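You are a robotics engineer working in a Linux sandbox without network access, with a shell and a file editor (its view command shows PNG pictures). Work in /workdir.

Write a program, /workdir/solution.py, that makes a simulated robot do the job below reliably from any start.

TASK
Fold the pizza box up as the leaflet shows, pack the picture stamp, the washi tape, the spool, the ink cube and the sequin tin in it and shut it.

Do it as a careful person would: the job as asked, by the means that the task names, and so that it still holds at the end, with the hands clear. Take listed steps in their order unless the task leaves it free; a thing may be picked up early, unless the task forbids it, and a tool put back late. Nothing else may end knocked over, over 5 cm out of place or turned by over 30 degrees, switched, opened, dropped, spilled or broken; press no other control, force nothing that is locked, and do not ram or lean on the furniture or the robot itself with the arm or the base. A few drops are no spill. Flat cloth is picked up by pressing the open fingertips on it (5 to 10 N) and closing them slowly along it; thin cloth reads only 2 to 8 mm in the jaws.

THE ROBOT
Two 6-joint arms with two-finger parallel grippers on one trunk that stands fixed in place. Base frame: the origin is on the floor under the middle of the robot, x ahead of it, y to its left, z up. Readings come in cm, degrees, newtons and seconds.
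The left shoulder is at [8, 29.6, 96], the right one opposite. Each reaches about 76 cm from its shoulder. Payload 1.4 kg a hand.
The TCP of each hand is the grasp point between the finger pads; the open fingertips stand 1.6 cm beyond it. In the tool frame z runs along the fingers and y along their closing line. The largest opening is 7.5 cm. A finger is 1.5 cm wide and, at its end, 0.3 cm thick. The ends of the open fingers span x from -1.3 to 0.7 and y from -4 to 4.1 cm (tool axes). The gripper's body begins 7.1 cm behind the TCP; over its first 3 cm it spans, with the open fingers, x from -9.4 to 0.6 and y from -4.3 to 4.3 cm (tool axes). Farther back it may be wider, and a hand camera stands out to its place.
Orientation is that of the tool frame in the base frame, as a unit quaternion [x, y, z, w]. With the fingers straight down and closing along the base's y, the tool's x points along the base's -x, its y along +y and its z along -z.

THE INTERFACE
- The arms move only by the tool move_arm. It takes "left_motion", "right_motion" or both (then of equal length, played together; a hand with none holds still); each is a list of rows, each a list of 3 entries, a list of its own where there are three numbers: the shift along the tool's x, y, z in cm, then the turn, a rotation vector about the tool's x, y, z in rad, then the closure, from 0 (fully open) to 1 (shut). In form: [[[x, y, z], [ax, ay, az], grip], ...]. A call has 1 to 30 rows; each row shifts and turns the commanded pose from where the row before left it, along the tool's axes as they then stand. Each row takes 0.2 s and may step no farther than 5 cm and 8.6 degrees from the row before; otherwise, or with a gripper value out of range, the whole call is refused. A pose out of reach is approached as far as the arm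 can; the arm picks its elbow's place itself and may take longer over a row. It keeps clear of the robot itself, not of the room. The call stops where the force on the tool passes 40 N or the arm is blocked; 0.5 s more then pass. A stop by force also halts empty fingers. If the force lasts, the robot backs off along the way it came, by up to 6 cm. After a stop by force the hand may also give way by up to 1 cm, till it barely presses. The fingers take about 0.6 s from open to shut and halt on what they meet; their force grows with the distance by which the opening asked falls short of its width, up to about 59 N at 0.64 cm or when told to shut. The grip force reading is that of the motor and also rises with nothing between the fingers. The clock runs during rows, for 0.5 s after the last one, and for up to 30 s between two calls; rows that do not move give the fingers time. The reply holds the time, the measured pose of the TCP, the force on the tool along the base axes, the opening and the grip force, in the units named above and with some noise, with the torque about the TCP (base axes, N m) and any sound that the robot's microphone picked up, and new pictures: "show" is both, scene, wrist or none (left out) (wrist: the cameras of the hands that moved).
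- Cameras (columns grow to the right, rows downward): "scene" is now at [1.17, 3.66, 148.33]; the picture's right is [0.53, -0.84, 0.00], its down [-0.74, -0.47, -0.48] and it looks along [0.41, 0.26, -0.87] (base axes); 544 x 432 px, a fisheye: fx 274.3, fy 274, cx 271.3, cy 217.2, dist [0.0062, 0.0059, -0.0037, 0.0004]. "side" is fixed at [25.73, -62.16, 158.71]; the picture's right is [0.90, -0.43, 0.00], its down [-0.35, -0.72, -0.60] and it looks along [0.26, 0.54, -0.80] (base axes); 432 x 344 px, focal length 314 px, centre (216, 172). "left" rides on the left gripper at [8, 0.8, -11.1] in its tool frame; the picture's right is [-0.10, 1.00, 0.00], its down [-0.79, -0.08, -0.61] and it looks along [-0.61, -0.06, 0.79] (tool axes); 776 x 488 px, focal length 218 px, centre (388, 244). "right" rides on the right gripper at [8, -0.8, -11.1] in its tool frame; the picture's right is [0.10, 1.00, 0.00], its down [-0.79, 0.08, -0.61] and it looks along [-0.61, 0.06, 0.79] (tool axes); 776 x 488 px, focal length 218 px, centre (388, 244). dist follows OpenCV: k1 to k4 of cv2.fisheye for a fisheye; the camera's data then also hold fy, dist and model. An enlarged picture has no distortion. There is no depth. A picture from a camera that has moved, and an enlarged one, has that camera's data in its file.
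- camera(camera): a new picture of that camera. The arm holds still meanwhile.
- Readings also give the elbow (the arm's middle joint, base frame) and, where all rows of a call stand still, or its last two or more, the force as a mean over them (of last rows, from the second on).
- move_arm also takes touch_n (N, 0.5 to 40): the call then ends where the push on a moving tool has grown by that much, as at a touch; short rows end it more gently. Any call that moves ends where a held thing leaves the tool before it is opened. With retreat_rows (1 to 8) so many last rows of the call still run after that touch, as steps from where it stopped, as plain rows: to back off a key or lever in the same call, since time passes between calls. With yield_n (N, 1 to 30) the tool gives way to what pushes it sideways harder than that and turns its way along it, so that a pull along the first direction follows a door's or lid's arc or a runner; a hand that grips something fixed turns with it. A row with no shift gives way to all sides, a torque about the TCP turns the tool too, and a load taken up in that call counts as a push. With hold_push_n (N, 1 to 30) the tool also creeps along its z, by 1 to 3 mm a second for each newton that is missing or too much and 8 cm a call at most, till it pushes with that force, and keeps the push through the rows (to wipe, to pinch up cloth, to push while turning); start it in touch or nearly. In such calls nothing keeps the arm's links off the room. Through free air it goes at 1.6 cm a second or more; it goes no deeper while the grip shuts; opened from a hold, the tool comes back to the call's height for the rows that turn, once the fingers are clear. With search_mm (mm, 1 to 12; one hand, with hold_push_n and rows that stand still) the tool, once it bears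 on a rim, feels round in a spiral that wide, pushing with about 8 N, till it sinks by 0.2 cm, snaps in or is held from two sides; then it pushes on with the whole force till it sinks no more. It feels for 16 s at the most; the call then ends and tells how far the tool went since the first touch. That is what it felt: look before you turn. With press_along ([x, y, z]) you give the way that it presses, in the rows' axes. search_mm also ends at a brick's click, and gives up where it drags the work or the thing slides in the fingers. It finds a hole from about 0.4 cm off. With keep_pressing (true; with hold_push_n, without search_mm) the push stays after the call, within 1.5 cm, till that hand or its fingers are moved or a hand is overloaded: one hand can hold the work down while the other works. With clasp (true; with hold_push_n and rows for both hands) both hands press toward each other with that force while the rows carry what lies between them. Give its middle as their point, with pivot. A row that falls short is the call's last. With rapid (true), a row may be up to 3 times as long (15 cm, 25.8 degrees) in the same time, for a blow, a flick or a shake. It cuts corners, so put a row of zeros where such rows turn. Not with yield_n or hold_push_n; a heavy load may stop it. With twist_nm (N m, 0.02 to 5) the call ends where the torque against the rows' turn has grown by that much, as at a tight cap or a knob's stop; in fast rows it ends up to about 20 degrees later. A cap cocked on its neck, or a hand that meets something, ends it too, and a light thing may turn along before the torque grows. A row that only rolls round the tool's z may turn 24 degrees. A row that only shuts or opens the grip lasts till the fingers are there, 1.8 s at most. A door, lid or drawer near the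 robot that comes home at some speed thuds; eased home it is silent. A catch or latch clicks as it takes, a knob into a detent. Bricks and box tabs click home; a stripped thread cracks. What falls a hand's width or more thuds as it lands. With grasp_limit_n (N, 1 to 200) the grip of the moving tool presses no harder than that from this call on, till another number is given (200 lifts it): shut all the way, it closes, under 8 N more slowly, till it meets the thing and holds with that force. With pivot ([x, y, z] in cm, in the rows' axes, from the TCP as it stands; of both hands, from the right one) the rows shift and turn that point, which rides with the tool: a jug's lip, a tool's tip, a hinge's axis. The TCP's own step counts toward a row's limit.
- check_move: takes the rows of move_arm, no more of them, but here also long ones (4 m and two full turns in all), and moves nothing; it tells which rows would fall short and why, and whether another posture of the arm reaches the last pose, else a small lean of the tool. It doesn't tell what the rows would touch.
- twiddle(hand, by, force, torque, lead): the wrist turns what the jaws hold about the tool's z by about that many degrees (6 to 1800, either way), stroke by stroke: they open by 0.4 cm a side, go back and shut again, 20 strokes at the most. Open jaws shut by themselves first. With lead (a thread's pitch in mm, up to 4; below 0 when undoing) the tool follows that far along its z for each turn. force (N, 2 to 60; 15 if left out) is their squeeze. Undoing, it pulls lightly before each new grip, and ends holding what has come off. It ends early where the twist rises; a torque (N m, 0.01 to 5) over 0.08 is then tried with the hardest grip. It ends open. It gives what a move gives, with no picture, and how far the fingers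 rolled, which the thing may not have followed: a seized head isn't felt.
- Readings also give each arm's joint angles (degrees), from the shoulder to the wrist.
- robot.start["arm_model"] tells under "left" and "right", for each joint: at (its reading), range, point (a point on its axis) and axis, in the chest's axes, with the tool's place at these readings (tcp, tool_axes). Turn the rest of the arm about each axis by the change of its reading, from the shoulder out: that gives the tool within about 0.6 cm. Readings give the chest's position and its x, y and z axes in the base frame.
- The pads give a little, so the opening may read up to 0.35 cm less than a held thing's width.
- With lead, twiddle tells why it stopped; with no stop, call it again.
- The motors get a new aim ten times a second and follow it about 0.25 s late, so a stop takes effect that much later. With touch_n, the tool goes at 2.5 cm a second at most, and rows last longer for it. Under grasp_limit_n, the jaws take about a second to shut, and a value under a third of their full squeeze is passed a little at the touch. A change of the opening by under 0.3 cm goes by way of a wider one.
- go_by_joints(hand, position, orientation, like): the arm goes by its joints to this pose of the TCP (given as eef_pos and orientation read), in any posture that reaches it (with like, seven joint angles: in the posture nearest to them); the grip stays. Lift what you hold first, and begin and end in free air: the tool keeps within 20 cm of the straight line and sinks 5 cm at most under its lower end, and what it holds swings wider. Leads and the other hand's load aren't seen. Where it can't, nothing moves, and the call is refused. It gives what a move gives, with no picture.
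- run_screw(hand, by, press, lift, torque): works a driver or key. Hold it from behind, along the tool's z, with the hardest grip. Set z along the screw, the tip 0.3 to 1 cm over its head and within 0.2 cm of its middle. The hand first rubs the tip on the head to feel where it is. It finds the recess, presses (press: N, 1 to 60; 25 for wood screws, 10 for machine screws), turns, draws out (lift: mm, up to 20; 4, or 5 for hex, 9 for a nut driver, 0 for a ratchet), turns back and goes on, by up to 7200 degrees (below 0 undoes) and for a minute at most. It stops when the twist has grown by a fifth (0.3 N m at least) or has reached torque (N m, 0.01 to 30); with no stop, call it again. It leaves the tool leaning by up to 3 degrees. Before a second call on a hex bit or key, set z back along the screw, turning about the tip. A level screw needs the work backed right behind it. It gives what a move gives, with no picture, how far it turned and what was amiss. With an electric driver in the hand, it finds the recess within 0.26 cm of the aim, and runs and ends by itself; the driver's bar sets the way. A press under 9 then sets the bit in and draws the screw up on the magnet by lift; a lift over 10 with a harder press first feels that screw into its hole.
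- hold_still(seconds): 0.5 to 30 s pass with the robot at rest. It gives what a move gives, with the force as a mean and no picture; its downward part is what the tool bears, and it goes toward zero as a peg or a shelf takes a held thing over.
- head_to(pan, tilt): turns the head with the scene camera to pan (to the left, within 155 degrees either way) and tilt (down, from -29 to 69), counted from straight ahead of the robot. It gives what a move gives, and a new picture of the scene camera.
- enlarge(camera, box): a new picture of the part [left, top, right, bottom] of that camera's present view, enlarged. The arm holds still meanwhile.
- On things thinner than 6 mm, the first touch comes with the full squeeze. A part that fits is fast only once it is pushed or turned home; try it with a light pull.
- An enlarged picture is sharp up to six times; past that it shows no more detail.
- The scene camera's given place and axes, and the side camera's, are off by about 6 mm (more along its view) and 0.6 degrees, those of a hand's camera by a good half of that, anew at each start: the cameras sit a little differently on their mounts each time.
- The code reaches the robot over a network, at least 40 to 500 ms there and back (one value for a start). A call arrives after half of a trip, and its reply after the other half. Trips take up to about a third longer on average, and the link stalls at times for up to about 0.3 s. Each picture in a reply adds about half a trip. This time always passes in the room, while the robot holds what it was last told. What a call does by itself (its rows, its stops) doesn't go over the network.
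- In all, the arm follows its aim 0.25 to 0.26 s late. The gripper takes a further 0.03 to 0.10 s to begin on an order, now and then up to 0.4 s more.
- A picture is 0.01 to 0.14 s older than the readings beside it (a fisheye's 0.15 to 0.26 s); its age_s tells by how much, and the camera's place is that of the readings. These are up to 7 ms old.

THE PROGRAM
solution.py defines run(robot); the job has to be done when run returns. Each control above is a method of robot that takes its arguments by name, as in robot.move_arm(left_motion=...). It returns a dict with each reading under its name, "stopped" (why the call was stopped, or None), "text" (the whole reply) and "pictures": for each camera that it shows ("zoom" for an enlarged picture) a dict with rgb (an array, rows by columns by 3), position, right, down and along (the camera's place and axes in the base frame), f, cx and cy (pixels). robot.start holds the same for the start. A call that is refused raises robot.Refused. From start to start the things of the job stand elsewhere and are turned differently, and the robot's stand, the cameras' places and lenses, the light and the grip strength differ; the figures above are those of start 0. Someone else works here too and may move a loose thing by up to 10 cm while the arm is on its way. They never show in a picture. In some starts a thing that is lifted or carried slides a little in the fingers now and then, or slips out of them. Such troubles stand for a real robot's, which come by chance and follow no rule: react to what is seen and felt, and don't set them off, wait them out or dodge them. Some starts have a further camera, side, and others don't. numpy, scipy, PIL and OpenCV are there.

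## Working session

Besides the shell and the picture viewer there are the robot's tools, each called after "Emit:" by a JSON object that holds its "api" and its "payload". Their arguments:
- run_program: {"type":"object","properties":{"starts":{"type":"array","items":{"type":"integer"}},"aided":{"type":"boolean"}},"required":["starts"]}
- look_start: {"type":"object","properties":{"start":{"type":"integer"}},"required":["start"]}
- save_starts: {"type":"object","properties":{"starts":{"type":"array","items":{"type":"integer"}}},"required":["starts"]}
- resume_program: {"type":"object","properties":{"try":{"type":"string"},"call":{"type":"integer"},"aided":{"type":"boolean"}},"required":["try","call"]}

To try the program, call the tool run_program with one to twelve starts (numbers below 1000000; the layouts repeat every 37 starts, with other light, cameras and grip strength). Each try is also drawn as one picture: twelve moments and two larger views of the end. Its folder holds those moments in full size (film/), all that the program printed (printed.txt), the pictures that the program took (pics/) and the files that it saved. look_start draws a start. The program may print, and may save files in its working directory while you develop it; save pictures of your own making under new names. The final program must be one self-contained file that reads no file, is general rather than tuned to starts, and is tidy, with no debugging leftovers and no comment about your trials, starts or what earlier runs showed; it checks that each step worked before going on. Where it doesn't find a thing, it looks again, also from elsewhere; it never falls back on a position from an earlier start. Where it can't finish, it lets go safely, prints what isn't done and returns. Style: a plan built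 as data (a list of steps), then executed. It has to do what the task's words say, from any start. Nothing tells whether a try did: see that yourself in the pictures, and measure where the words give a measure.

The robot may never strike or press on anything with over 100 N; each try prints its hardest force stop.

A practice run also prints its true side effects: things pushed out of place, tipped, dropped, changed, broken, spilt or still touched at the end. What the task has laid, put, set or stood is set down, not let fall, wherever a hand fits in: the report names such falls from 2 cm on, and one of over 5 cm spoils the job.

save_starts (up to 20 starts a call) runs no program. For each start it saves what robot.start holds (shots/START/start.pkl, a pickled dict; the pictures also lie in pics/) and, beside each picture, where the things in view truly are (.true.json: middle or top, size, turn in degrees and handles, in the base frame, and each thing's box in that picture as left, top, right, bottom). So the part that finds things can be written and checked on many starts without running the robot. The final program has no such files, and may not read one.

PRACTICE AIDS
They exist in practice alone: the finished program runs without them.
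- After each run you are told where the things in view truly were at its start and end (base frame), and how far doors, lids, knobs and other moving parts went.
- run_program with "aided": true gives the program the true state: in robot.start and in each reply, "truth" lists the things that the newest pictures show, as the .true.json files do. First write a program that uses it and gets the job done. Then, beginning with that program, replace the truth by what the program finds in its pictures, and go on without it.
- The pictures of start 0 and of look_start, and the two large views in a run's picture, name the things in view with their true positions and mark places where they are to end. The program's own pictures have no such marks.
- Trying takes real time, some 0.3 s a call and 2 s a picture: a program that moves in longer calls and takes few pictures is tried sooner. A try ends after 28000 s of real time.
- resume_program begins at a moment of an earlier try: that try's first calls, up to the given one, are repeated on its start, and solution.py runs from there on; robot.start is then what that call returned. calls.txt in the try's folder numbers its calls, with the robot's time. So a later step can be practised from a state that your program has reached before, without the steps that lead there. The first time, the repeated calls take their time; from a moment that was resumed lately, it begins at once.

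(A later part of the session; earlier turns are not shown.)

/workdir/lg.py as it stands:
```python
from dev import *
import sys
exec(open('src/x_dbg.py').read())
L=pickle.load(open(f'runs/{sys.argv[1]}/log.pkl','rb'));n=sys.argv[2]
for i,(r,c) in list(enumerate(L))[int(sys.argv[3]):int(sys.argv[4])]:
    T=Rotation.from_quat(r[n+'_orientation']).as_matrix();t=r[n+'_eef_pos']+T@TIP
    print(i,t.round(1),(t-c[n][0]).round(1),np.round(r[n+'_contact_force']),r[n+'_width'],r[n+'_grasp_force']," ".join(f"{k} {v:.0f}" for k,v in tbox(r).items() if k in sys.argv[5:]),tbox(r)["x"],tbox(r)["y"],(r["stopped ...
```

```bash
cd /workdir && cat src/e_reach.py src/f_fold.py
```

```text
# What can be reached, and where the box has to stand for it.

HAND_CORNERS = np.array([(x, s * y, -h) for x, y, h in ((0, 4.2, 0), (-9.7, 5, 8.2), (0.6, 6, 7.5), (10, 3, 12),
                                                        (-4.5, 4, 22)) for s in (1, -1)], float)

HAND_BALLS = np.array([(0, 0, -2.5, 3.8), (-3, 0, -10, 6.5), (8, 0, -13.5, 3.8), (-4.6, 0, -18, 7.6), (-6, 0, -25, 7)])

# One way to do a task: its settings, its poses for a box at the origin, the ways in which the other hand may
# steady the box meanwhile (None if it need not), and the arms that may take it.
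Way = namedtuple("Way", "key poses cost rests arms", defaults=[None, ("left", "right")])


def hand_gap(poses, other):
    """The least gap between a hand at any of the poses and the other hand."""
    balls = np.array([tip + HAND_BALLS[:, :3] @ turn.T for tip, turn, _ in (other, *poses)])
    radii = HAND_BALLS[:, 3]
    return (np.linalg.norm(balls[1:, :, None] - balls[0], axis=-1) - radii[:, None] - radii).min()


def clashes(points, pose):
    """How many of the points lie in the hand."""
    tip, turn, width = pose
    x, y, z = ((points - tip) @ turn).T
    y, h = abs(y), -z
    beyond_pad = y - width / 2
    finger = (h > 0) & (h < 8.7) & (x > -0.9 - 0.87 * h) & (x < 0.9) & (beyond_pad > 0) & (beyond_pad < 0.6 + 0.27 * h)
    palm = (h > 8.0) & (h < 21) & (x > -10) & (x < 1.5) & (y < 5.2)
    camera = (h > 11.3) & (h < 17) & (x > 0) & (x < 10.7) & (y < 3.5)
    return int((finger | palm | camera).sum())


def raised_edges(box, *but):
    points = box.carry(MARK_AT, MARK_PANEL)
    return points[(points[:, 2] > TABLE + 1) & ~np.isin(MARK_PANEL, [NAMES.index(name) for name in but])]


def place_of(box):
    return vec(box["x"], box["y"], box["yaw"])


def placed(box, place):
    return box.but(dict(zip(("x", "y", "yaw"), place)))


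def spread(places, points):
    """The turn of each place, and the points as they lie for a box at each place."""
    turns = Rotation.from_rotvec(np.radians(places[:, 2:]) * Z).as_matrix()
    return turns, points @ turns.transpose(0, 2, 1) + (places * (1, 1, 0))[:, None]


class Room:
    """The free strip of the table, from its near edge to what stands behind, and the goods board in it."""

    def __init__(self, near, far, board):
        self.near, self.far, self.board = near, far, board

    def off_board(self, points):
        x, y, yaw = self.board
        return (abs(((points - (x, y, 0)) @ spin(Z * yaw))[..., :2]) - BOARD / 2).max(-1)

    def box_room(self, box, places):
        """The least clearance of the box at each place, from the table's edge too."""
        corners = np.vstack([np.c_[PANELS[name][3], np.zeros(len(PANELS[name][3]))] @ turn.T + shift
                             for name, (turn, shift) in box.frames().items()])
        _, points = spread(places, np.vstack([(0, 0, 0), (0, 6, 0), corners, box.carry(MARK_AT, MARK_PANEL)[::8]]))
        x, y = points[..., 0], points[..., 1]
        return np.min([x[:, :2].min(1) - self.near - 5, self.far - x.max(1), x.min(1) - 15, 68 - abs(y).max(1),
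                       self.off_board(points).min(1)], 0)

    def reach(self, arm, poses, places):
        """For each place of the box, the margin in degrees with which the arm can take all the poses."""
        tips, turns, _ = (np.array(column) for column in zip(*poses))
        spins, at = spread(places, tips)
        margin = arm.solve(*arm.as_read(at, spins[:, None] @ turns))[1].min(1)
        good = margin > -5
        if good.any():
            corners = (tips[:, None] + HAND_CORNERS @ turns.transpose(0, 2, 1)).reshape(-1, 3)
            height = corners[:, 2] - TABLE
            points = spread(places[good], corners)[1]
            room = np.minimum(self.far + 0.3 * height - points[..., 0], np.maximum(self.off_board(points), height - 4))
            on_table = np.where(tips[:, 2] < TABLE + 3.2, at[good, :, 0] - self.near + 2, np.inf)
            margin[good] = np.min([margin[good], 8 * room.min(1), 8 * on_table.min(1)], 0)
        return margin

    def options(self, arms, ways, places):
        """Yields each arm, way and rest of the other hand, with its margin at each place, less a share of its cost."""
        known = {}
        for (arm, other), way in product((arms, arms[::-1]), ways):
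            if arm.name not in way.arms:
                continue
            margin = self.reach(arm, way.poses, places) - way.cost / 3
            if way.rests is None:
                yield margin, arm, way, None
            for rest in way.rests if way.rests and margin.max() > 0 else ():
                if (other, rest.key) not in known:
                    known[other, rest.key] = self.reach(other, rest.poses, places) - rest.cost / 3
                between = heading(way.poses[0][0] - rest.poses[0][0]) + places[:, 2]
                uncrossed = 68 - abs(wrap(between - heading(arm.pivots[0] - other.pivots[0])))
                yield np.minimum(np.minimum(margin, known[other, rest.key]), uncrossed), arm, way, rest

    def best_reach(self, arms, ways, places):
        best = np.full(len(places), -60.0)
        for margin, *_ in self.options(arms, ways, places):
            best = np.maximum(best, margin)
        return best

    def choose(self, arms, ways, place):
        """The arm, way and rest that suit best where the box stands; None if none will do."""
        def effort(arm, way):
            spins, tips = spread(place[None], way.poses[0][0][None])
            journey = abs(arm.solve(tips[0, 0], spins[0] @ way.poses[0][1])[0] - arm.joints).sum()
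            return 0.7 * way.cost + np.nan_to_num(journey) ** 0.5 / 2

        scored = [(min(margin[0], 9) - effort(arm, way) - (effort(arms[arm is arms[0]], rest) if rest else 0),
                   arm, way, rest) for margin, arm, way, rest in self.options(arms, ways, place[None]) if margin[0] > 0]
        return max(scored, key=lambda option: option[0])[1:] if scored else None

    def better_place(self, arms, box, wanted, later):
        """A place that suits one of the wanted lists of ways, and many others; with the arm and hold to get there."""
        here, origin = place_of(box), placed(box, (0, 0, 0))
        moves = np.array(list(product(range(-22, 23, 2), range(-36, 37, 3), range(-110, 111, 10))), float)
        moves = moves[self.box_room(origin, here + moves) > 1.5]
        margins = np.array([self.best_reach(arms, ways, here + moves) for ways in wanted])
        moves, margins = moves[margins.max(0) > 3], margins[:, margins.max(0) > 3]
        if not len(moves):
            return None
        worth = margins.max(0).clip(0, 12) + margins.clip(0, 9).sum(0)
        worth -= 0.15 * np.hypot(*moves[:, :2].T) + 0.08 * abs(moves[:, 2])
        served = margins.min(0) > 3
        for ways in later:
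            worth += served * 0.6 * self.best_reach(arms, ways, here + moves).clip(0, 9)
        shares = np.linspace(0, 1, 5)
        least = min(0.5, self.box_room(origin, here[None])[0] - 0.5)
        free = np.all([self.box_room(origin, here + share * moves) > least for share in np.linspace(0, 1, 9)], 0)
        order = np.argsort(-worth[free])[:400]
        order = np.union1d(order, np.flatnonzero(moves[free, 2] == 0))
        moves, worth = moves[free][order], worth[free][order]
        options = []
        for way, arm in product(holds(origin) if len(moves) else [], arms):
            if self.reach(arm, way.poses, here[None])[0] > 2:
                margin = np.min([self.reach(arm, way.poses, here + share * moves) for share in shares], 0)
                able = (margin > 2) & ((way.key != "press") | (moves[:, 2] == 0))
                total = np.where(able, worth + 0.3 * margin.clip(0, 10) - 0.3 * way.cost, -np.inf)
                if able.any():
                    options.append((total.max(), arm, way, here + moves[total.argmax()]))
        return max(options, key=lambda option: option[0])[1:] if options else None


class Pinch:
    """Poses of a hand whose jaws close across a crease that lies on the table.

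    Places are given outward from the crease and up from the card; a roll lifts the outer finger.
    """

    def __init__(self, box, name, station, flip, pitch):
        _, at, out, _ = PANELS[name]
        self.out = box.way(*out)
        self.along = np.cross(Z, self.out)
        self.crease = box.point(at[0], at[1], CARD + 0.6 * abs(sin(pitch))) + self.along * station
        self.upright = hand_turn(heading(self.out) + 90 * flip) @ spin(-Y * pitch)

    def inner(self, x, z, roll=0.0, width=WIDEST):
        """The pose with the inner fingertip at this place."""
        turn = spin(-self.along * roll)
        tip = self.crease + self.out * x + Z * (z + 0.3 * max(0, sin(roll))) + turn @ self.out * width / 2
        return tip, turn @ self.upright, width

    def outer(self, x, z, roll=0.0, width=WIDEST):
        return self.inner(x - width * cos(roll), z - width * sin(roll), roll, width)

    def middle(self, x, z, roll=0.0, width=WIDEST):
        return self.inner(x - width / 2 * cos(roll), z - width / 2 * sin(roll), roll, width)

    def place(self, point):
        return (point - self.crease) @ self.out, point[2] - TABLE - CARD


def pinch_ways(box, name, stations, poses, but, pitches=(0, 15, 28)):
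    """The ways to work across a crease; poses(pinch) are those that count, and the panels in but may be touched."""
    edges, ways = raised_edges(box, *but), []
    for key in product(stations, (1, -1), pitches):
        taken = poses(Pinch(box, name, *key))
        ways.append(Way(key, taken, 0.5 * abs(key[0]) + 0.1 * key[2] + max(clashes(edges, pose) for pose in taken)))
    return ways


def steadied(box, ways, spots):
    """The ways, each with the rests of the other hand that keep clear of it: open fingertips pressed on a spot."""
    edges, rests = raised_edges(box), []
    for (x, y), yaw, lean in product(spots, range(0, 360, 45), (0, 22, 36)):
        poses = [(box.point(x, y, z + 0.6 * sin(lean)), hand_turn(yaw, lean, yaw), 5.0) for z in (7, CARD)]
        if not clashes(edges, poses[1]):
            rests.append(Way((x, y, yaw, lean), poses, 0.1 * lean + 0.2 * abs(x)))
    return [way._replace(rests=[rest for rest in rests if hand_gap(way.poses, rest.poses[1]) > 0.5]) for way in ways]


def holds(box):
    """The ways to move the box: to press on a flat panel and slide it, or to hold a wall. Poses: over it, on it."""
    ways = []
    for (x, y), yaw, lean in product(((0, 0), (0, 22), (5, 0), (-5, 0)), range(0, 360, 45), (0, 25)):
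        poses = [(box.point(x, y, z + 0.6 * sin(lean)), hand_turn(yaw, lean, yaw), 2.0) for z in (7, CARD)]
        if box["top"] < 45 and not clashes(raised_edges(box), poses[1]):
            ways.append(Way("press", poses, 6 + 0.1 * lean + 0.3 * abs(x)))
    for name in ("right side", "left side", "front"):
        angle = box[name]
        if 70 < angle < 100:
            def poses(pinch):
                return [pinch.middle(r * cos(angle), r * sin(angle), angle - 90, 3.4) for r in (7.5, 3.4)]
            ways += pinch_ways(box, name, (-3, 0, 3), poses, (name, "top", "inner"), (0, 25))
    return ways


# The tasks of folding. Each tells the ways to do it, makes one attempt, and tells whether it is done.

PAUSE = 5  # rows in a second


def springs_back(angle):
    """Where a crease comes to rest after it was held at this angle."""
    return max(0.0, 0.6 * (angle - 10))


class Fold:
    """Bends a panel up until it rests at least at the given angle.

    The inner finger holds the card down beside the crease while the outer one lifts the panel's edge,
    a little more in each attempt, and at last lays it over so that it springs back upright.
    """

    attempts = 12
    PRESS = 23

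    def __init__(self, name, depth, least, over, stations=(-4, -2, 0, 2, 4)):
        self.name, self.depth, self.least, self.over, self.stations = name, depth, least, over, stations
        self.held = 9

    def angle(self, box):
        return box[self.name]

    def done(self, job):
        return self.angle(job.box) >= self.least

    def edge(self, box):
        """How far out and up the panel's edge lies."""
        return self.depth * cos(self.angle(box)), self.depth * sin(self.angle(box))

    def hover(self, box, pinch):
        x, z = self.edge(box)
        return pinch.outer(x + 0.7, max(z + 2, 4))

    def ways(self, box):
        def poses(pinch):
            first = [pinch.outer(self.depth + 0.6, 0, -8)] if self.angle(box) < 5 else []
            middle = [pinch.inner(-2, 0), pinch.inner(-2, 0, 30, 6)] if self.angle(box) < 48 else []
            last = [] if self.over is None else [pinch.inner(-4.5, 0), pinch.inner(-5, 0, 24, 3)]
            return [self.hover(box, pinch), *first, *middle, *last]
        return pinch_ways(box, self.name, self.stations, poses, (self.name,))

    def attempt(self, job, arm, key):
        self.body, self.arm, self.pinch = job.body, arm, Pinch(job.box, self.name, *key)
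        angle = self.angle(job.box)
        self.body.move(arm, self.hover(job.box, self.pinch))
        inset, roll, reached = self.bite() if angle < 5 else self.lift(*self.edge(job.box))
        self.body.move(arm, self.press(inset, roll, (arm.width + WIDEST) / 2, 15, WIDEST),
                       self.press(inset, 0.75 * roll, WIDEST, 12), self.press(inset, 0.5 * roll, WIDEST, 6),
                       self.pinch.inner(-inset, 1))
        job.expect({self.name: max(angle, springs_back(reached))})

    def press(self, inset, roll, width, force=PRESS, squeeze_to=None):
        """The pose that presses the inner finger on the card, inset from the crease."""
        tip, turn, _ = self.pinch.inner(-inset, 0, roll, width)
        return self.arm.pressing((tip, turn, width if squeeze_to is None else squeeze_to), -Z * force,
                                 self.pinch.crease - self.pinch.out * inset)

    def bite(self):
        """Butts the outer finger against the edge of the flat panel, squeezes and rolls."""
        arm, pinch, move, depth = self.arm, self.pinch, self.body.move, self.depth

        def finger():
            return pinch.place(arm.true(arm.tip, arm.turn)[0])[0] + WIDEST / 2 * cos(8)

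        aim, low = depth - 1.1, -CARD - 0.05
        move(arm, pinch.outer(depth + 0.6, 1, -8))
        move(arm, pinch.outer(depth + 0.6, low, -8), pinch.outer(aim, low, -8), pace=0.7)
        for _ in range(2):
            if finger() > depth - 0.15:
                aim -= finger() - depth + 0.5
                move(arm, pinch.outer(aim, low - 0.05, -8))
        inset, tight = WIDEST - 0.1 - finger(), depth - 0.5
        move(arm, self.press(inset, -3, WIDEST, 27), swing=2)
        move(arm, *[self.press(inset, -3, WIDEST, 27, tight)] * 4, grasp_limit_n=18)
        inset -= (WIDEST - arm.width) / 2
        move(arm, *[self.press(inset, roll, arm.width, 27, tight) for roll in (-1, 1, 3)],
             *[self.press(inset, 25, arm.width - 0.5, 27, tight)] * 2 * PAUSE, swing=3)
        return inset, 25, 33

    def lift(self, x, z):
        """Takes the raised edge at (x, z) on the outer finger and rolls it up, or over once it will slide."""
        arm, pinch, move = self.arm, self.pinch, self.body.move
        inset = min(self.depth + 0.5, WIDEST - 0.55 - x)

        def steep(roll):
            return np.degrees(np.arcsin(min(1, (z + inset * sin(roll)) / self.depth)))

        def rolled(roll):
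            width = self.depth * cos(steep(roll)) + inset * cos(roll)
            return self.press(inset, roll, width, squeeze_to=min(6.05, width - 0.55))

        down = [pinch.inner(-inset, 1), pinch.inner(-inset, 0.3), self.press(inset, 0, WIDEST, 12),
                self.press(inset, 0, WIDEST)]
        if steep(0) > 48:
            move(arm, *down, self.press(inset, 12, WIDEST), swing=3, grasp_limit_n=14)
            return self.lay_over(inset, 20)
        move(arm, *down, *[self.press(inset, 0, 7, squeeze_to=6.4)] * 3, grasp_limit_n=11)
        if arm.squeeze > 4:
            inset += arm.width - 7
        roll = next((roll for roll in (22, 26) if steep(roll) > 56), 30)
        slides = steep(roll) > 46
        move(arm, *map(rolled, (3, 10, 20)), *[rolled(roll)] * (1 if slides else 3 * PAUSE), swing=4)
        if slides:
            return self.lay_over(inset, min(20, roll + steep(roll) - 66))
        return inset, roll, roll + steep(roll)

    def lay_over(self, inset, roll):
        """Closes the jaws so that the outer finger lays the panel over, and holds it there while the crease sets."""
        arm, move = self.arm, self.body.move
        opening = min(arm.command[2], 6.9)
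        move(arm, self.press(inset, roll, arm.width, squeeze_to=opening), swing=5)
        reached = min(self.over, 111 + np.degrees(np.arcsin(min(1, inset * cos(24) / self.depth))))
        radius, lead = min(2.6, 0.55 * inset), 0.8
        width = max(1.3, inset + radius * cos(reached) - 0.3)
        last = min(24, np.degrees(np.arctan2(radius * sin(reached), width)))
        count = int(max(0, opening - width) / 0.5) + 2
        closing = zip(np.linspace(roll, max(24, last), count)[1:], np.linspace(opening, min(width, opening), count)[1:])
        move(arm, *[self.press(inset + lead, r, w + 0.4, squeeze_to=w) for r, w in closing],
             *[self.press(inset + lead, last, width + 0.4, squeeze_to=min(width, opening))] * self.held * PAUSE,
             swing=3, grasp_limit_n=14)
        if reached == self.over:
            self.held = min(20, 2 * self.held + 2)
        return inset, last, reached


ON_LID = [(x, y) for x in (-4, 0, 4) for y in (18, 27)]
ON_FRONT = [(x, -15.8) for x in (-4, 0, 4)]


class TurnEar:
    """Holds an ear from above and twists it in past the square, while the other hand steadies the box."""

    attempts = 4
    OVER = 138

    def __init__(self, name):
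        self.name = name
        self.side, self.at, self.out, _ = PANELS[name]

    def done(self, job):
        return job.box[self.name] > 66

    def grip(self, box, flip, angle, z, width=0.0):
        turned = box.but({self.name: angle, self.side: 88})
        x, y = np.sign(self.at[0]) * (8.15 + z), self.at[1] + self.out[1] * (4.3 if flip else 2.6)
        yaw = heading(turned.way(*self.out, self.name)) + 180 * flip
        return turned.point(x, y, CARD / 2, self.name), hand_turn(yaw), width

    def ways(self, box):
        angles = np.linspace(box[self.name], self.OVER, 5)
        ways = [Way(flip, [self.grip(box, flip, angles[0], 7.5, 4), *(self.grip(box, flip, a, 2.5) for a in angles)],
                    2 * flip) for flip in (0, 1)]
        return steadied(box, ways, ON_LID + ON_FRONT)

    def attempt(self, job, arm, flip):
        box, move = job.box, job.body.move
        start, rest = box[self.name], springs_back(self.OVER)
        move(arm, *(self.grip(box, flip, start, z, width) for z, width in ((7.5, 4), (2.5, 4), (2.5, 0))),
             grasp_limit_n=200)
        angles = [*np.linspace(start, self.OVER, 18), *[self.OVER] * 4 * PAUSE, *np.linspace(self.OVER, rest, 9)]
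        move(arm, *(self.grip(box, flip, angle, 2.4) for angle in angles), swing=8.4)
        move(arm, *(self.grip(box, flip, rest, z, width) for z, width in ((2.4, 0), (2.4, 2.5), (7.5, 2.5))))
        job.expect({self.name: rest})


FRONT_PARTS = ("front", "top", "inner")


class RaiseFront:
    """Slips a finger under the edge of the inner wall and swings the whole front up against the ears."""

    name = "front wall"
    attempts = 5

    def done(self, job):
        return job.box["front"] > 42

    @staticmethod
    def on_arc(pinch, angle, radius):
        return pinch.outer(radius * cos(angle), radius * sin(angle) - CARD, min(-10, 0.4 * angle - 35))

    def ways(self, box):
        def poses(pinch):
            x, z = pinch.place(box.point(0, -19.35, 0, "inner"))
            return [pinch.outer(x + 1, z + 4, -35), *(self.on_arc(pinch, a, r) for a, r in ((0, 11.7), (50, 9.4), (95, 9.4)))]
        return steadied(box, pinch_ways(box, "front", (-3, 0, 3), poses, FRONT_PARTS), ON_LID)

    def attempt(self, job, arm, key):
        box, move, pinch = job.box, job.body.move, Pinch(job.box, "front", *key)
        x, z = pinch.place(box.point(0, -19.35, 0, "inner"))
        low = max(-CARD + 0.1, z - 1.6)
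        move(arm, pinch.outer(x + 1, z + 2, -35), pinch.outer(x + 1, low, -35), pinch.outer(x - 1.3, low, -35), pace=0.7)
        first, radius = heading((x - 1.3, low + CARD)), np.hypot(x, z) - 1.4
        angles = [*np.linspace(first, 97, 24)[1:], *[97] * 6 * PAUSE, *np.linspace(97, 50, 8)]
        move(arm, *(self.on_arc(pinch, angle, radius) for angle in angles))
        move(arm, self.on_arc(pinch, 42, 11), self.on_arc(pinch, 52, 14))
        job.expect({"front": 54})


class RollIn:
    """Pushes the front upright by the inner wall, rolls that down over the ears and pinches it home."""

    name = "inner wall"
    attempts = 4

    def done(self, job):
        return job.box["top"] + job.box["inner"] > 165

    def ways(self, box):
        def poses(pinch):
            x, z = pinch.place(box.point(0, -19.35, 0, "inner"))
            return [pinch.middle(0, 13.5), pinch.inner(x + 1.6, z + 2, -20, 5), pinch.inner(-4.5, 6, -20, 5),
                    pinch.inner(-1, 2, 0, 1)]
        ears = ("left front ear", "right front ear")
        return steadied(box, pinch_ways(box, "front", (-1, 0, 1), poses, FRONT_PARTS + ears), ON_LID)

    def attempt(self, job, arm, key):
        box, move, pinch = job.box, job.body.move, Pinch(job.box, "front", *key)

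        def on_wall(front, fold, radius, gap=0.0):
            bent = box.but({"front": front, "top": 0.35 * fold, "inner": 0.65 * fold})
            return pinch.place(bent.point(0, -14.44 - radius, -gap, "inner"))

        def pushing(front, fold, radius=3.7, gap=0.0):
            x, z = on_wall(front, fold, radius, gap)
            return pinch.inner(x + 0.3, z, -20, 5.2)

        def clasping(fold):
            x, z = on_wall(86, fold, 2.5)
            roll = np.interp(fold, (110, 160), (-20, 0))
            return pinch.inner(x, z, roll, (0.45 - x) / cos(roll))

        front, fold = box["front"], box["top"] + box["inner"]
        lean = np.interp(fold, (10, 40, 65), (98, 89, 85))
        move(arm, pushing(front, fold, 7, 1), pushing(front, fold, gap=1), pace=1.5, grasp_limit_n=25)
        move(arm, *(pushing(*stage) for stage in np.linspace((front, fold), (lean, fold + 10), 6)), pace=0.8)
        stages = [pushing(lean, f) for f in np.arange(fold + 22, 173 - lean, 12)] + [pushing(lean, 175 - lean, 3.4)]
        if all(job.body.nudge(arm, stage) for stage in stages + [clasping(f) for f in range(98, 180, 13)]):
            move(arm, *[pinch.middle(-0.4, 2.4, 0, 0)] * 5, grasp_limit_n=40)
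            move(arm, *[arm.pressing(pinch.middle(-0.4, 2.0, 0, 0), -Z * 12)] * 4)
        job.body.wait(5)
        tip, turn = arm.true(arm.tip, arm.turn)
        move(arm, *[(tip, turn, 6.5)] * 4, (tip + 8 * Z, turn, 6.5))
        job.expect(LOCKED)


LOCKED = {name: 90.0 for name in ("front", "top", "inner", "left side", "right side", "left front ear",
                                  "right front ear")}
```

```bash
cd /workdir && cat src/w_main.py e0.py e.py; cat lr.sh mk.sh
```

```text
# The job.

PARKED = {name: (vec(32, 42 * s, 97), hand_turn(20 * s, 20, 20 * s), WIDEST) for name, s in (("left", 1), ("right", -1))}


class Job:
    """What is known of the table, the box and the goods, and the work on them."""

    def __init__(self, robot):
        self.robot, self.body = robot, Body(robot)
        self.box = self.room = self.resting = None
        self.parked = set()
        self.goods = {}

    def expect(self, changes, shift=1.0, swivel=2.0):
        self.box = self.box.but(changes)

    def in_room(self, pose):
        """Where a pose given for a box at the origin lies now."""
        spins, tips = spread(place_of(self.box)[None], pose[0][None])
        return tips[0, 0], spins[0] @ pose[1], pose[2]

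    def other(self, arm):
        return self.body.arms[arm is self.body.left]

    def go(self, arm, pose):
        """Brings an arm to a pose, over everything that stands on the table."""
        if self.resting and self.resting[0] is arm:
            self.body.move(arm, self.resting[2], pace=1)
            self.resting = None
        self.parked.discard(arm)
        height = max(TABLE + 7, self.box.carry(MARK_AT, MARK_PANEL)[:, 2].max() + 2)
        tip, turn = arm.true(arm.tip, arm.turn)
        if np.linalg.norm((pose[0] - tip)[:2]) < 4 and np.linalg.norm(unspin(turn.T @ pose[1])) < 8:
            height = pose[0][2]
        if not (self.body.travel(arm, pose, height) or self.body.travel(arm, pose, height)):
            raise Trouble(f"the {arm.name} arm could not get to its place")

    def park(self, arm):
        if arm not in self.parked:
            self.go(arm, PARKED[arm.name])
            self.parked.add(arm)

    def steady(self, arm, rest):
        """Has an arm press the box to the table, or keep out of the way if there is no rest for it."""
        if rest is None:
            self.park(arm)
        elif not self.resting or self.resting[:2] != (arm, rest.key):
            worker = self.other(arm)
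            if hand_gap([self.in_room(pose) for pose in rest.poses], (worker.tip, worker.turn, 0)) < 8:
                self.park(worker)
            self.go(arm, self.in_room(rest.poses[0]))
            self.look(arm)
            tip, turn, width = self.in_room(rest.poses[1])
            near = (tip + 0.7 * Z, turn, width)
            self.body.move(arm, near, arm.pressing((tip, turn, width), -Z * 14), pace=1)
            self.resting = (arm, rest.key, near)

    def let_go(self):
        for arm in self.body.arms:
            self.park(arm)

    def shift_box(self, arm, way, goal):
        self.park(self.other(arm))
        self.go(arm, self.in_room(way.poses[0]))
        self.look(arm)
        move, start = self.body.move, place_of(self.box)
        over, on = map(self.in_room, way.poses)
        if way.key == "press":
            step = (goal - start) * (1, 1, 0)
            goal = start + step
            pushed = [arm.pressing((on[0] + share * (step + 1.6 * unit(step)), *on[1:]), -Z * 11)
                      for share in (0, 0, 0.25, 0.5, 0.75, 1, 1)]
            move(arm, over, (on[0] + 0.5 * Z, *on[1:]))
            move(arm, *pushed, (on[0] + step + 0.5 * Z, *on[1:]), pace=1.0)
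            self.box = placed(self.box, goal)
        else:
            move(arm, over, on, (*on[:2], 0), grasp_limit_n=200)
            path = []
            for share in np.linspace(0, 1, 7):
                self.box = placed(self.box, start + share * wrap(goal - start))
                path.append((*self.in_room(way.poses[1])[:2], 0))
            move(arm, *path, pace=1.5, swing=5)
            move(arm, *[self.in_room(way.poses[1])] * 2)
        move(arm, self.in_room(way.poses[0]))
        self.expect({}, 1.5, 4)

    def ready(self, tasks, later):
        """One of the tasks with an arm, a way and a rest for it, after moving the box if none can be reached."""
        arms = self.body.arms
        for _ in range(4):
            origin = placed(self.box, (0, 0, 0))
            wanted = [task.ways(origin) for task in tasks]
            for task, ways in zip(tasks, wanted):
                choice = self.room.choose(arms, ways, place_of(self.box))
                if choice:
                    return (task, *choice)
            found = self.room.better_place(arms, self.box, wanted, [task.ways(origin) for task in later])
            if not found:
                break
            self.shift_box(*found)
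        raise Trouble(f"the {tasks[0].name} cannot be reached")

    def work(self, tasks, later):
        """Does the tasks of one step in whichever order suits, looking after every attempt."""
        tasks = list(tasks)
        while tasks:
            task, arm, way, rest = self.ready(tasks, later)
            tasks.remove(task)
            self.approach(arm, way, rest)
            for _ in range(task.attempts):
                if task.done(self):
                    break
                before = arm, way.key, rest and rest.key
                _, arm, way, rest = self.ready([task], tasks or later)
                if (arm, way.key, rest and rest.key) != before or self.far_from(arm, way):
                    self.approach(arm, way, rest)
                task.attempt(self, arm, way.key)
                self.approach(arm, next(w for w in task.ways(placed(self.box, (0, 0, 0))) if w.key == way.key), rest)
            if not task.done(self):
                raise Trouble(f"the {task.name} did not come right in {task.attempts} attempts")

    def far_from(self, arm, way):
        return np.linalg.norm(self.in_room(way.poses[0])[0] - arm.tip) > 4

    def approach(self, arm, way, rest):
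        self.steady(self.other(arm), rest)
        self.go(arm, self.in_room(way.poses[0]))
        self.look(arm)


def make_plan():
    """The steps in the leaflet's order: what each is called, and its tasks."""
    middle = (-2, -1, 0, 1, 2)
    return [
        ("stand the sides up", [Fold(f"{hand} side", 5.13, 80.5, 150) for hand in ("right", "left")]),
        ("turn the ears in", [TurnEar(f"{hand} {end} ear") for end in ("back", "front") for hand in ("right", "left")]),
        ("lift the front edge", [Fold("inner", 4.93, 6, None, middle)]),
        ("raise the front wall", [RaiseFront()]),
        ("roll the inner wall into its slots", [RollIn()]),
        ("stand the wings and the flap up", [Fold("right wing", 4.28, 87, 163, (-2, 0, 2)),
                                             Fold("left wing", 4.28, 87, 163, (-2, 0, 2)),
                                             Fold("flap", 4.18, 96, 175, (-3, 0, 3))]),
    ]


def run(robot):
    job, plan = Job(robot), make_plan()
    finished = 0
    try:
        job.survey()
        for title, tasks in plan:
            job.work(tasks, [task for _, later in plan[finished + 1:finished + 2] for task in later])
            finished += 1
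            print("done:", title)
    except (Trouble, robot.Refused) as trouble:
        print(f"stopped, as {trouble}; not done:", ", ".join(title for title, _ in plan[finished:]))
    job.let_go()
LOG=[];DATA=[]
_note=Body.note
def note(s,r):
    _note(s,r);LOG.append(({k:v for k,v in r.items() if k!='pictures'},{a.name:a.command for a in s.arms}))
    if r['stopped'] or 'out of reach' in r['text']: print('  !!',len(LOG),str(r['stopped'])[:40],[l[:100] for l in r['text'].split('\n') if 'out of reach' in l])
    for l in r['text'].split('\n'):
        if 'sound' in l or 'click' in l or 'heard' in l or 'thud' in l: print('  ))',len(LOG),l[:100])
Body.note=note
def flush():
    pickle.dump(LOG,open('log.pkl','wb'));pickle.dump(DATA,open('data.pkl','wb'))
def jpg(pic): return dict(pic,rgb=cv2.imencode('.jpg',pic['rgb'],[1,97])[1])
NEAR={(51,-14):33,(39,-10):23.5}
def tboard(T):
    P=np.array([complex(*T[n]['centre'][:2]) for n in ('picture stamp','washi tape','spool','ink cube','sequin tin') if n in T])
    Q=np.array([q for n,q in zip(('picture stamp','washi tape','spool','ink cube','sequin tin'),(-3.4,-3.7+9.2j,3.8+4.5j,3.9-5j,-3.4-9.3j)) if n in T])
    r=((P-P.mean())*np.conj(Q-Q.mean())).sum();r/=abs(r);c=P.mean()-r*Q.mean()
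    return (c.real,c.imag,np.degrees(np.angle(r)))
def calib(job,arm):
    pic=job.robot.enlarge(camera=arm.name,box=[300,165,476,275])['pictures']['zoom']
    m=find_mount(arm,pic);print('mount',arm.name,m)
    if m is not None: arm.mount=m
def tsurvey(job):
    r=job.robot.start
    job.box=tbox(r);T={t['name']:t for t in r['truth']}
    near=NEAR.get((round(job.box['x']),round(job.box['y'])),job.box['x']-16)
    job.room=Room(near,near+35,tboard(T));print('room',near,np.round(job.room.board,1))
def tlook(job,arm):
    if not arm.mount.any() and arm.width>7.4: calib(job,arm)
    r=job.robot.camera(camera=arm.name)
    pic=arm.view(r['pictures'][arm.name]);exp=job.box;e0=arm.error
    job.box=tbox(r,job.box)
    if job.box['front']<80 and job.box['left side']==90: job.box=job.box.but({'left side':80,'right side':80})
    _,arm.error,m,_=fit(job.box,pic,arm.tip,arm.error,[.2,.2,.2,.8,.8,.8] if arm.error.any() else [.5,.5,.5,2,2,2],{})
    DATA.append(dict(pic=jpg(pic),box=dict(job.box),expected=dict(exp),tip=arm.tip,turn=arm.turn,error=arm.error,before=e0,arm=arm.name,truth=r['truth'],call=len(LOG),width=arm.width,joints=arm.joints))
    ch=' '.join(f'{k} {job.box[k]:.1f}' if k in('x','y') else f'{k} {job.box[k]:.0f}' for k in job.box if abs(wrap(job.box[k]-LAST.get(k,0)))>(.45 if k in('x','y') else 1.5))
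    for k in job.box:
        if abs(wrap(job.box[k]-LAST.get(k,0)))>(.45 if k in('x','y') else 1.5): LAST[k]=job.box[k]
    if ch or m.get('all',0)<.5: print(f" L{len(DATA)-1} c{CALLS[0]}/{len(LOG)} t{job.body.reply['clock']:.0f} {arm.name[0]} m{m.get('all',0):.1f}",ch.replace('right ','R').replace('left ','L').replace('front e','fe').replace('back e','be'))
LAST={}
Job.survey=tsurvey;Job.look=tlook
_sb=Job.shift_box
def sb(job,arm,way,goal):
    print('shift',arm.name,way.key,place_of(job.box).round(0),goal.round(0));_sb(job,arm,way,goal)
Job.shift_box=sb
CALLS=[0]
class Counted:
    def __init__(s,r): s.r=r;s.start=r.start;s.Refused=r.Refused;patch(r)
    def __getattr__(s,n):
        CALLS[0]+=1;return getattr(s.r,n)
import builtins
def print(*a):
    with open('out.txt','a') as f: builtins.print(*a,file=f)
def resume(robot,first,last=99,box={},near=None):
    job=Job(robot);plan=make_plan()
    r=robot.head_to(pan=-10,tilt=60);robot.start['truth']=robot.start['truth']+r['truth']
    job.box=tbox(robot.start,flat_box(0,0,0).but(box))
    job.room=Room(near[0],near[0]+35,near[1])
    for arm in job.body.arms: arm.mount=vec(*near[2][arm.name])
    for i in range(first,min(last,len(plan))):
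        job.work(plan[i][1],[t for _,l in plan[i+1:i+2] for t in l]);print('done',plan[i][0])
    return job
ROOMS={8:(23.5,(47.3,25,-84.8),dict(right=(.28,-.09,-.42),left=(-.03,.48,-.08))),0:(33,(51.3,18.4,-65)),14:(24,(32.8,26.8,174))}
_run=run
def run(robot):
    try: main(Counted(robot))
    except Trouble as t: print('TROUBLE',t)
    finally: flush()
def main(robot):
    RollIn.attempts=3
    resume(robot,4,5,near=ROOMS[8],box={'left side':81,'right side':81,'left back ear':76,'right back ear':76})
R=$(ls -t runs | head -1); cat runs/$R/out.txt; python3 lg.py $R $1 $2 $3 front top inner "left side" "right side" "left front ear" "right front ear"| sed 's/left front ear/Le/;s/right front ear/Re/;s/left side/Ls/;s/right side/Rs/;s/  */ /g' | cut -c1-140
cd /workdir; cat src/[a-x]_*.py e0.py e.py > solution.py; python3 -m py_compile solution.py; date +%T
```

```bash
cd /workdir && cat src/c_fit.py src/x_dbg.py; cat lg.py dv.py dev.py sim.py; ls runs | tail -20
```

```text
# Fitting the box's edges to pictures.


def visible_edges(box, pic, image):
    """Edge marks in view: flat place, panel, outward normal in the picture, and whether card lies behind."""
    eye = pic["position"]
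    middle = box.carry(MARK_AT, MARK_PANEL)
    facing = ((box.carry(MARK_AT + Z, MARK_PANEL) - middle) * unit(eye - middle)).sum(1)
    flat = MARK_AT + np.sign(facing)[:, None] * Z * CARD / 2
    points = box.carry(flat, MARK_PANEL)
    uv = project(pic, points)
    along = project(pic, box.carry(flat + 0.1 * np.cross(Z, MARK_OUT), MARK_PANEL)) - uv
    normal = unit(np.c_[along[:, 1], -along[:, 0]])
    normal *= np.sign(((project(pic, box.carry(flat + 0.1 * MARK_OUT, MARK_PANEL)) - uv) * normal).sum(1))[:, None]
    index = np.arange(len(NAMES))
    own = index == MARK_PANEL[:, None]
    hidden = ((box.crossings(eye, points, 0.1) < -0.5) & ~own).any(1)
    beside = points + 0.15 * (normal[:, :1] * pic["right"] + normal[:, 1:] * pic["down"])
    on_card = (~np.isnan(box.crossings(eye, beside)) & ~own).any(1)
    bend = np.abs([0.0] + [box[name] for name in CREASES])[np.maximum(MARK_PANEL, MARK_BEYOND)]
    height, width = pic["rgb"].shape[:2]
    keep = (~hidden & ((MARK_BEYOND < 0) | (bend > 35)) & (np.linalg.norm(along, axis=1) > 0.15)
            & (uv > 6).all(1) & (uv < (width - 7, height - 7)).all(1) & (sample(image, uv[None])[0, :, 2] > 0.5))
    return flat[keep], MARK_PANEL[keep], normal[keep], on_card[keep]


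def find_edges(image, uv, normal, on_card, reach):
    """Along each normal, the offset of the likeliest edge within reach, and how clear it is (0 to 1)."""
    span = int(reach.max()) + 3
    steps = np.arange(-span, span + 1.0)
    strip = sample(image, uv[:, None] + steps[:, None] * normal[:, None])
    brown, light = strip[..., 0], strip[..., 1]
    drop = brown[:, :-2] - brown[:, 2:]
    shade = np.abs(light[:, :-2] - light[:, 2:])
    before = np.pad(brown, ((0, 0), (2, 0)), "edge")[:, :-4]
    score = np.where(on_card[:, None], np.minimum(2.5 * shade, 0.3 + 0.3 * shade), drop) * (before > 0.3)
    score *= strip[:, 1:-1, 2] * np.clip(1 - (steps[1:-1] / (reach[:, None] + 1)) ** 2, 0, 1) ** 0.5
    best = score[:, 1:-1].argmax(1) + 1
    low, mid, high = (score[np.arange(len(uv)), best + k] for k in (-1, 0, 1))
    offset = steps[best + 1] + np.clip(0.5 * (high - low) / (2 * mid - low - high + 1e-6), -0.5, 0.5)
    return offset, np.clip((mid - 0.06) / 0.15, 0, 1)


def edge_image(pic, box):
    """Brownness and lightness, each 1 on the card, and a mask that is 0 on the robot's dark parts."""
    rgb = cv2.GaussianBlur(pic["rgb"].astype(np.float32), (0, 0), 0.8)
    image = np.dstack([rgb[..., 0] - rgb[..., 2], rgb.mean(2)])
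    seen = sample(image, project(pic, box.carry(MARK_AT - 2 * MARK_OUT, MARK_PANEL))[None])[0]
    seen = seen[seen[:, 0] > 0.25 * seen[:, 1] + 5]
    image /= np.percentile(seen, 65, axis=0) if len(seen) > 10 else (70, 150)
    dark = ((image[..., 0] < 0.22) & (image[..., 1] < 0.45)).astype(np.uint8)
    dark = cv2.dilate(cv2.erode(dark, np.ones((9, 9))), np.ones((17, 17)))
    return np.dstack([image, 1 - dark])


def fit(box, pic, about, error, doubt, loose, rounds=9):
    """Fits the camera's error (with the given doubt) and the loose values (name: doubt) of the box.

    Returns the box, the error, the share of each panel's edges that matched, and the doubt left.
    """
    image = edge_image(pic, box)
    names = list(loose)
    start = np.r_[error, [box[name] for name in names]]
    sigma = np.maximum(np.r_[doubt, list(loose.values())], 1e-4)
    values = start.copy()

    def state(v):
        return box.but(dict(zip(names, v[6:]))), shifted(pic, about, v[:6])

    match, left = {}, sigma
    for k in range(rounds):
        flat, panel, normal, on_card = visible_edges(*state(values), image)
        if len(flat) < 12:
            break

        def pixels(v):
            guess, camera = state(v)
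            return project(camera, guess.carry(flat, panel))

        uv = pixels(values)
        slope = np.array([((pixels(values + 0.01 * e) - uv) * normal).sum(1) / 0.01 for e in np.eye(len(values))]).T
        reach = np.clip(2.2 * np.linalg.norm(slope * sigma, axis=1), 0, 45) * 0.66 ** k + 2.5
        offset, clear = find_edges(image, uv, normal, on_card, reach)
        clear = clear * np.where(on_card, 0.5, 1.0)
        step = np.zeros(len(values))
        for tight in (1.0, 0.6, 0.4, 0.3, 0.2, 0.15):
            weight = clear / (1 + ((offset - slope @ step) / (0.8 + tight * reach)) ** 2) ** 2 / 4
            normal_matrix = slope.T @ (slope * weight[:, None]) + np.diag(sigma ** -2)
            step = np.linalg.solve(normal_matrix, slope.T @ (weight * offset) - (values - start) / sigma ** 2)
        values += step
        good = (np.abs(offset - slope @ step) < 2) & (clear > 0.1)
        match = {NAMES[i]: good[panel == i].mean() for i in set(panel)}
        match["all"] = good.mean()
        left = np.sqrt(np.diag(np.linalg.inv(normal_matrix)))
    return state(values)[0], values[:6], match, dict(zip(names, left[6:]))


import time,pickle
from PIL import Image
np.set_printoptions(precision=2,suppress=True,linewidth=170)
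def tr(r):
    o=[]
    for t in r.get('truth',[]):
        n=t['name'].replace('pizza box','').strip().replace('right ','R').replace('left ','L').replace('front ','f').replace('back ','b').replace('lid w','w')
        if 'now' in t and abs(t['now'])>1.5: o.append(f"{n} {t['now']:.0f}")
        if n=='': o.append(f"{t['centre'][0]},{t['centre'][1]},{t['yaw']:.0f}"+(f" t{t['tilt']}" if t['tilt'] else ''))
    return '; '.join(sorted(o))
TN={'front wall':'front','wall top':'top','inner wall':'inner','back wall':'back','lid flap':'flap','right lid wing':'right wing','left lid wing':'left wing'}
def tbox(r,box=None):
    box=box or flat_box(0,0,0);ch={}
    for t in r['truth']:
        n=t['name'].replace('pizza box','').strip()
        if n=='': ch.update(x=t['centre'][0],y=t['centre'][1],yaw=t['yaw'])
        elif 'now' in t: ch[TN.get(n,n)]=t['now']
    return box.but(ch)
def dump(box,pic,tag,n=[0]):
    im=pic['rgb'].copy()
    flat,panel,_,oc=visible_edges(box,pic,edge_image(pic,box))
    for (u,v),o in zip(project(pic,box.carry(flat,panel)),oc):
        cv2.circle(im,(int(u+.5),int(v+.5)),1,(0,0,255) if o else (255,0,0),-1)
    n[0]+=1;Image.fromarray(im).save(f'{n[0]:03d}_{tag}.jpg',quality=90)
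def patch(robot):
    if 'arm_model' not in robot.start: robot.start['arm_model']=ARM_MODEL
def rep(b,arm,tag):
    print(tag,(arm.tip-arm.command[0]).round(1),arm.force.round(0),arm.width,b.reply[arm.name+'_grasp_force'],tr(b.reply),b.reply['stopped'] or '',*[l for l in b.reply['text'].split('\n') if 'sound' in l or 'click' in l or 'heard' in l])
ARM_MODEL= {'left': {'at': [11.4, 20.19, 0.0, 86.66, 73.43, 90.21, 11.26], 'range': [[-148.0, 173.0], [-88.0, 118.0], [0.0, 0.0], [2.0, 175.0], [-88.0, 88.0], [2.0, 178.0], [-118.0, 118.0]], 'point': [[6.0, 30.0, -4.09], [7.96, 29.6, 0.0], [7.96, 29.6, 0.0], [16.89, 27.8, 24.78], [41.58, 22.82, 23.42], [45.42, 22.05, 16.0], [41.53, 22.85, 12.49]], 'axis': [[0.0, 0.0, -1.0], [0.1977, 0.9803, 0.0], [0.0, 0.0, 0.0], [0.1977, 0.9803, 0.0], [0.1977, 0.9803, 0.0], [0.9802, -0.1977, -0.0049], [0.004, -0.0046, 1.0]], 'slides': [False, False, False, False, False, False, False], 'tcp': [37.08, 22.92, -0.59], 'tool_axes': [[-1.0, 0.0026, 0.004], [0.0026, 1.0, 0.0046], [-0.004, 0.0046, -1.0]]}, 'right': {'at': [45.01, 18.99, 0.0, 88.32, 72.58, 90.1, 44.83], 'range': [[-148.0, 173.0], [-88.0, 118.0], [0.0, 0.0], [2.0, 175.0], [-88.0, 88.0], [2.0, 178.0], [-118.0, 118.0]], 'point': [[6.0, -30.0, -4.09], [7.41, -28.58, 0.0], [7.41, -28.58, 0.0], [13.49, -22.51, 24.96], [31.29, -4.71, 23.4], [34.09, -1.9, 16.01], [31.31, -4.7, 12.47]], 'axis': [[0.0, 0.0, 1.0], [-0.7072, 0.707, 0.0], [0.0, 0.0, 0.0], [-0.7072, 0.707, 0.0], [-0.7072, 0.707, 0.0], [-0.707, -0.7072, -0.002], [0.0027, 0.0001, -1.0]], 'slides': [False, False, False, False, False, False, False], 'tcp': [26.94, -4.71, -0.64], 'tool_axes': [[-1.0, -0.0031, -0.0027], [-0.0031, 1.0, 0.0001], [0.0027, 0.0001, -1.0]]}}
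from dev import *
import sys
exec(open('src/x_dbg.py').read())
L=pickle.load(open(f'runs/{sys.argv[1]}/log.pkl','rb'));n=sys.argv[2]
for i,(r,c) in list(enumerate(L))[int(sys.argv[3]):int(sys.argv[4])]:
    T=Rotation.from_quat(r[n+'_orientation']).as_matrix();t=r[n+'_eef_pos']+T@TIP
    print(i,t.round(1),(t-c[n][0]).round(1),np.round(r[n+'_contact_force']),r[n+'_width'],r[n+'_grasp_force']," ".join(f"{k} {v:.0f}" for k,v in tbox(r).items() if k in sys.argv[5:]),tbox(r)["x"],tbox(r)["y"],(r["stopped"] or "")[:18])
from dev import *
import sys
D=pickle.load(open(f'runs/{sys.argv[1]}/data.pkl','rb'));ims=[]
for i in map(int,sys.argv[3:]):
    d=D[i];pic=dict(d['pic'],rgb=cv2.imdecode(d['pic']['rgb'],1))
    im=draw(Box(d['box']),shifted(pic,d['tip'],d['error'])) if sys.argv[2]=='1' else pic['rgb']
    ims.append(im[0:330,130:650])
show(ims,2)
import glob,json,pickle,time
from PIL import Image
for f in sorted(glob.glob('/workdir/src/[a-w]_*.py')): exec(compile(open(f).read(),f,'exec'))
np.set_printoptions(precision=2,suppress=True,linewidth=170)
from vis import load
from tt import truth
def draw(box,pic,k=1):
    im=cv2.resize(pic['rgb'],None,fx=k,fy=k,interpolation=cv2.INTER_CUBIC)
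    flat,panel,n,oc=visible_edges(box,pic,edge_image(pic,box))
    for (u,v),o in zip(project(pic,box.carry(flat,panel)),oc):
        cv2.circle(im,(int((u+.5)*k),int((v+.5)*k)),1,(0,0,255) if o else (255,0,0),-1)
    return im
def show(ims,cols=2):
    H=max(i.shape[0] for i in ims);W=max(i.shape[1] for i in ims);cols=min(cols,len(ims))
    M=Image.new('RGB',(W*cols,H*((len(ims)+cols-1)//cols)))
    for k,i in enumerate(ims): M.paste(Image.fromarray(i),(W*(k%cols),H*(k//cols)))
    M.save('/workdir/pics/m.png')
def truebox(s):
    T=truth(s);b=T['pizza box'];P=[];Q=[]
    for n,q in {'':(0,0),' right side':(10.71,0),' left side':(-10.71,0),' back wall':(0,11.24),' front wall':(0,-11.23),' inner wall':(0,-16.96),' lid':(0,21.92),' lid flap':(0,32.15),' right back ear':(10.7,11.18),' right front ear':(10.7,-11.24),' left front ear':(-10.7,-11.24),' right lid wing':(9.69,22.26)}.items():
        if 'pizza box'+n in T: P.append(complex(*T['pizza box'+n]['centre'][:2]));Q.append(complex(*q))
    P=np.array(P);Q=np.array(Q);r=((P-P.mean())*np.conj(Q-Q.mean())).sum();r/=abs(r);c=P.mean()-r*Q.mean()
    return flat_box(c.real,c.imag,np.degrees(np.angle(r)))
from dev import *
import dev,sys
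G=vars(dev)
exec(open('src/x_dbg.py').read(),G);exec(open('e0.py').read(),G)
class Fake:
    class Refused(Exception): pass
    def __init__(s,n):
        s.start=pickle.load(open(f'shots/{n}/start.pkl','rb'));s.start['truth']=list(truth(n).values())
        s.arms={a:Arm(a,s.start) for a in('left','right')};s.r=dict(s.start,stopped=None,text='');s.clock=0;s.bad=0
    def move_arm(s,**k):
        r=s.r=dict(s.r)
        for n,a in s.arms.items():
            rows=k.get(n+'_motion')
            if not rows: continue
            p=np.array(r[n+'_eef_pos']);R=Rotation.from_quat(r[n+'_orientation']).as_matrix();worst=99
            for sh,tu,g in rows:
                assert np.linalg.norm(sh)<=5.0 and np.degrees(np.linalg.norm(tu))<=8.6,(sh,tu)
                p=p+R@sh;R=R@spin(np.degrees(tu));j,m=a.solve(p+R@TIP,R)
                if m<worst: worst=m;w=(p.round(0),j.round(0))
            if worst<-14 and V: print('   margin',n,worst.round(0),*w)
            s.bad+=worst<-14
            r[n+'_eef_pos']=p;r[n+'_orientation']=Rotation.from_matrix(R).as_quat();r[n+'_width']=7.5*(1-g)
            if m>-50: r[n+'_joint angles']=np.insert(j,2,0)
        s.clock+=.2*len(rows or [0]*len(k.get('left_motion',[])))+.8
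        return r
def look(job,arm): job.robot.clock+=.5
Job.look=look
V=len(sys.argv)==2;G['print']=print
Body.note=G['_note']
for n in map(int,sys.argv[1:]) if len(sys.argv)>1 else range(37):
    out=[];t=time.time()
    if not V: G['print']=lambda *a:out.append(' '.join(map(str,a)))
    def survey(job):
        G['tsurvey'](job);job.box=truebox(n)
        near={0:33,1:33,5:38,10:33,14:24,8:23.5,35:18}.get(n,np.clip(job.box['x']-16,18,38));job.room.near=near;job.room.far=near+35
    Job.survey=survey
    f=Fake(n);G['_run'](f)
    print(n,f'cpu {time.time()-t:.0f} clock {f.clock:.0f} bad {f.bad}',''.join('|' if o[:4]=='done' else o[6]+('p' if 'press' in o else 'c') if o[:5]=='shift' else '' if o[:4]=='room' else ' '+o[:50] for o in out))
033_start35
033_start5
034_start0
034_start8
035_start0
035_start8
036_start0
036_start14
036_start8
037_start8
038_start8
039_start8
040_start8
041_start8
042_start8
043_start8
044_start8
045_start8
046_start8
047_start8
```

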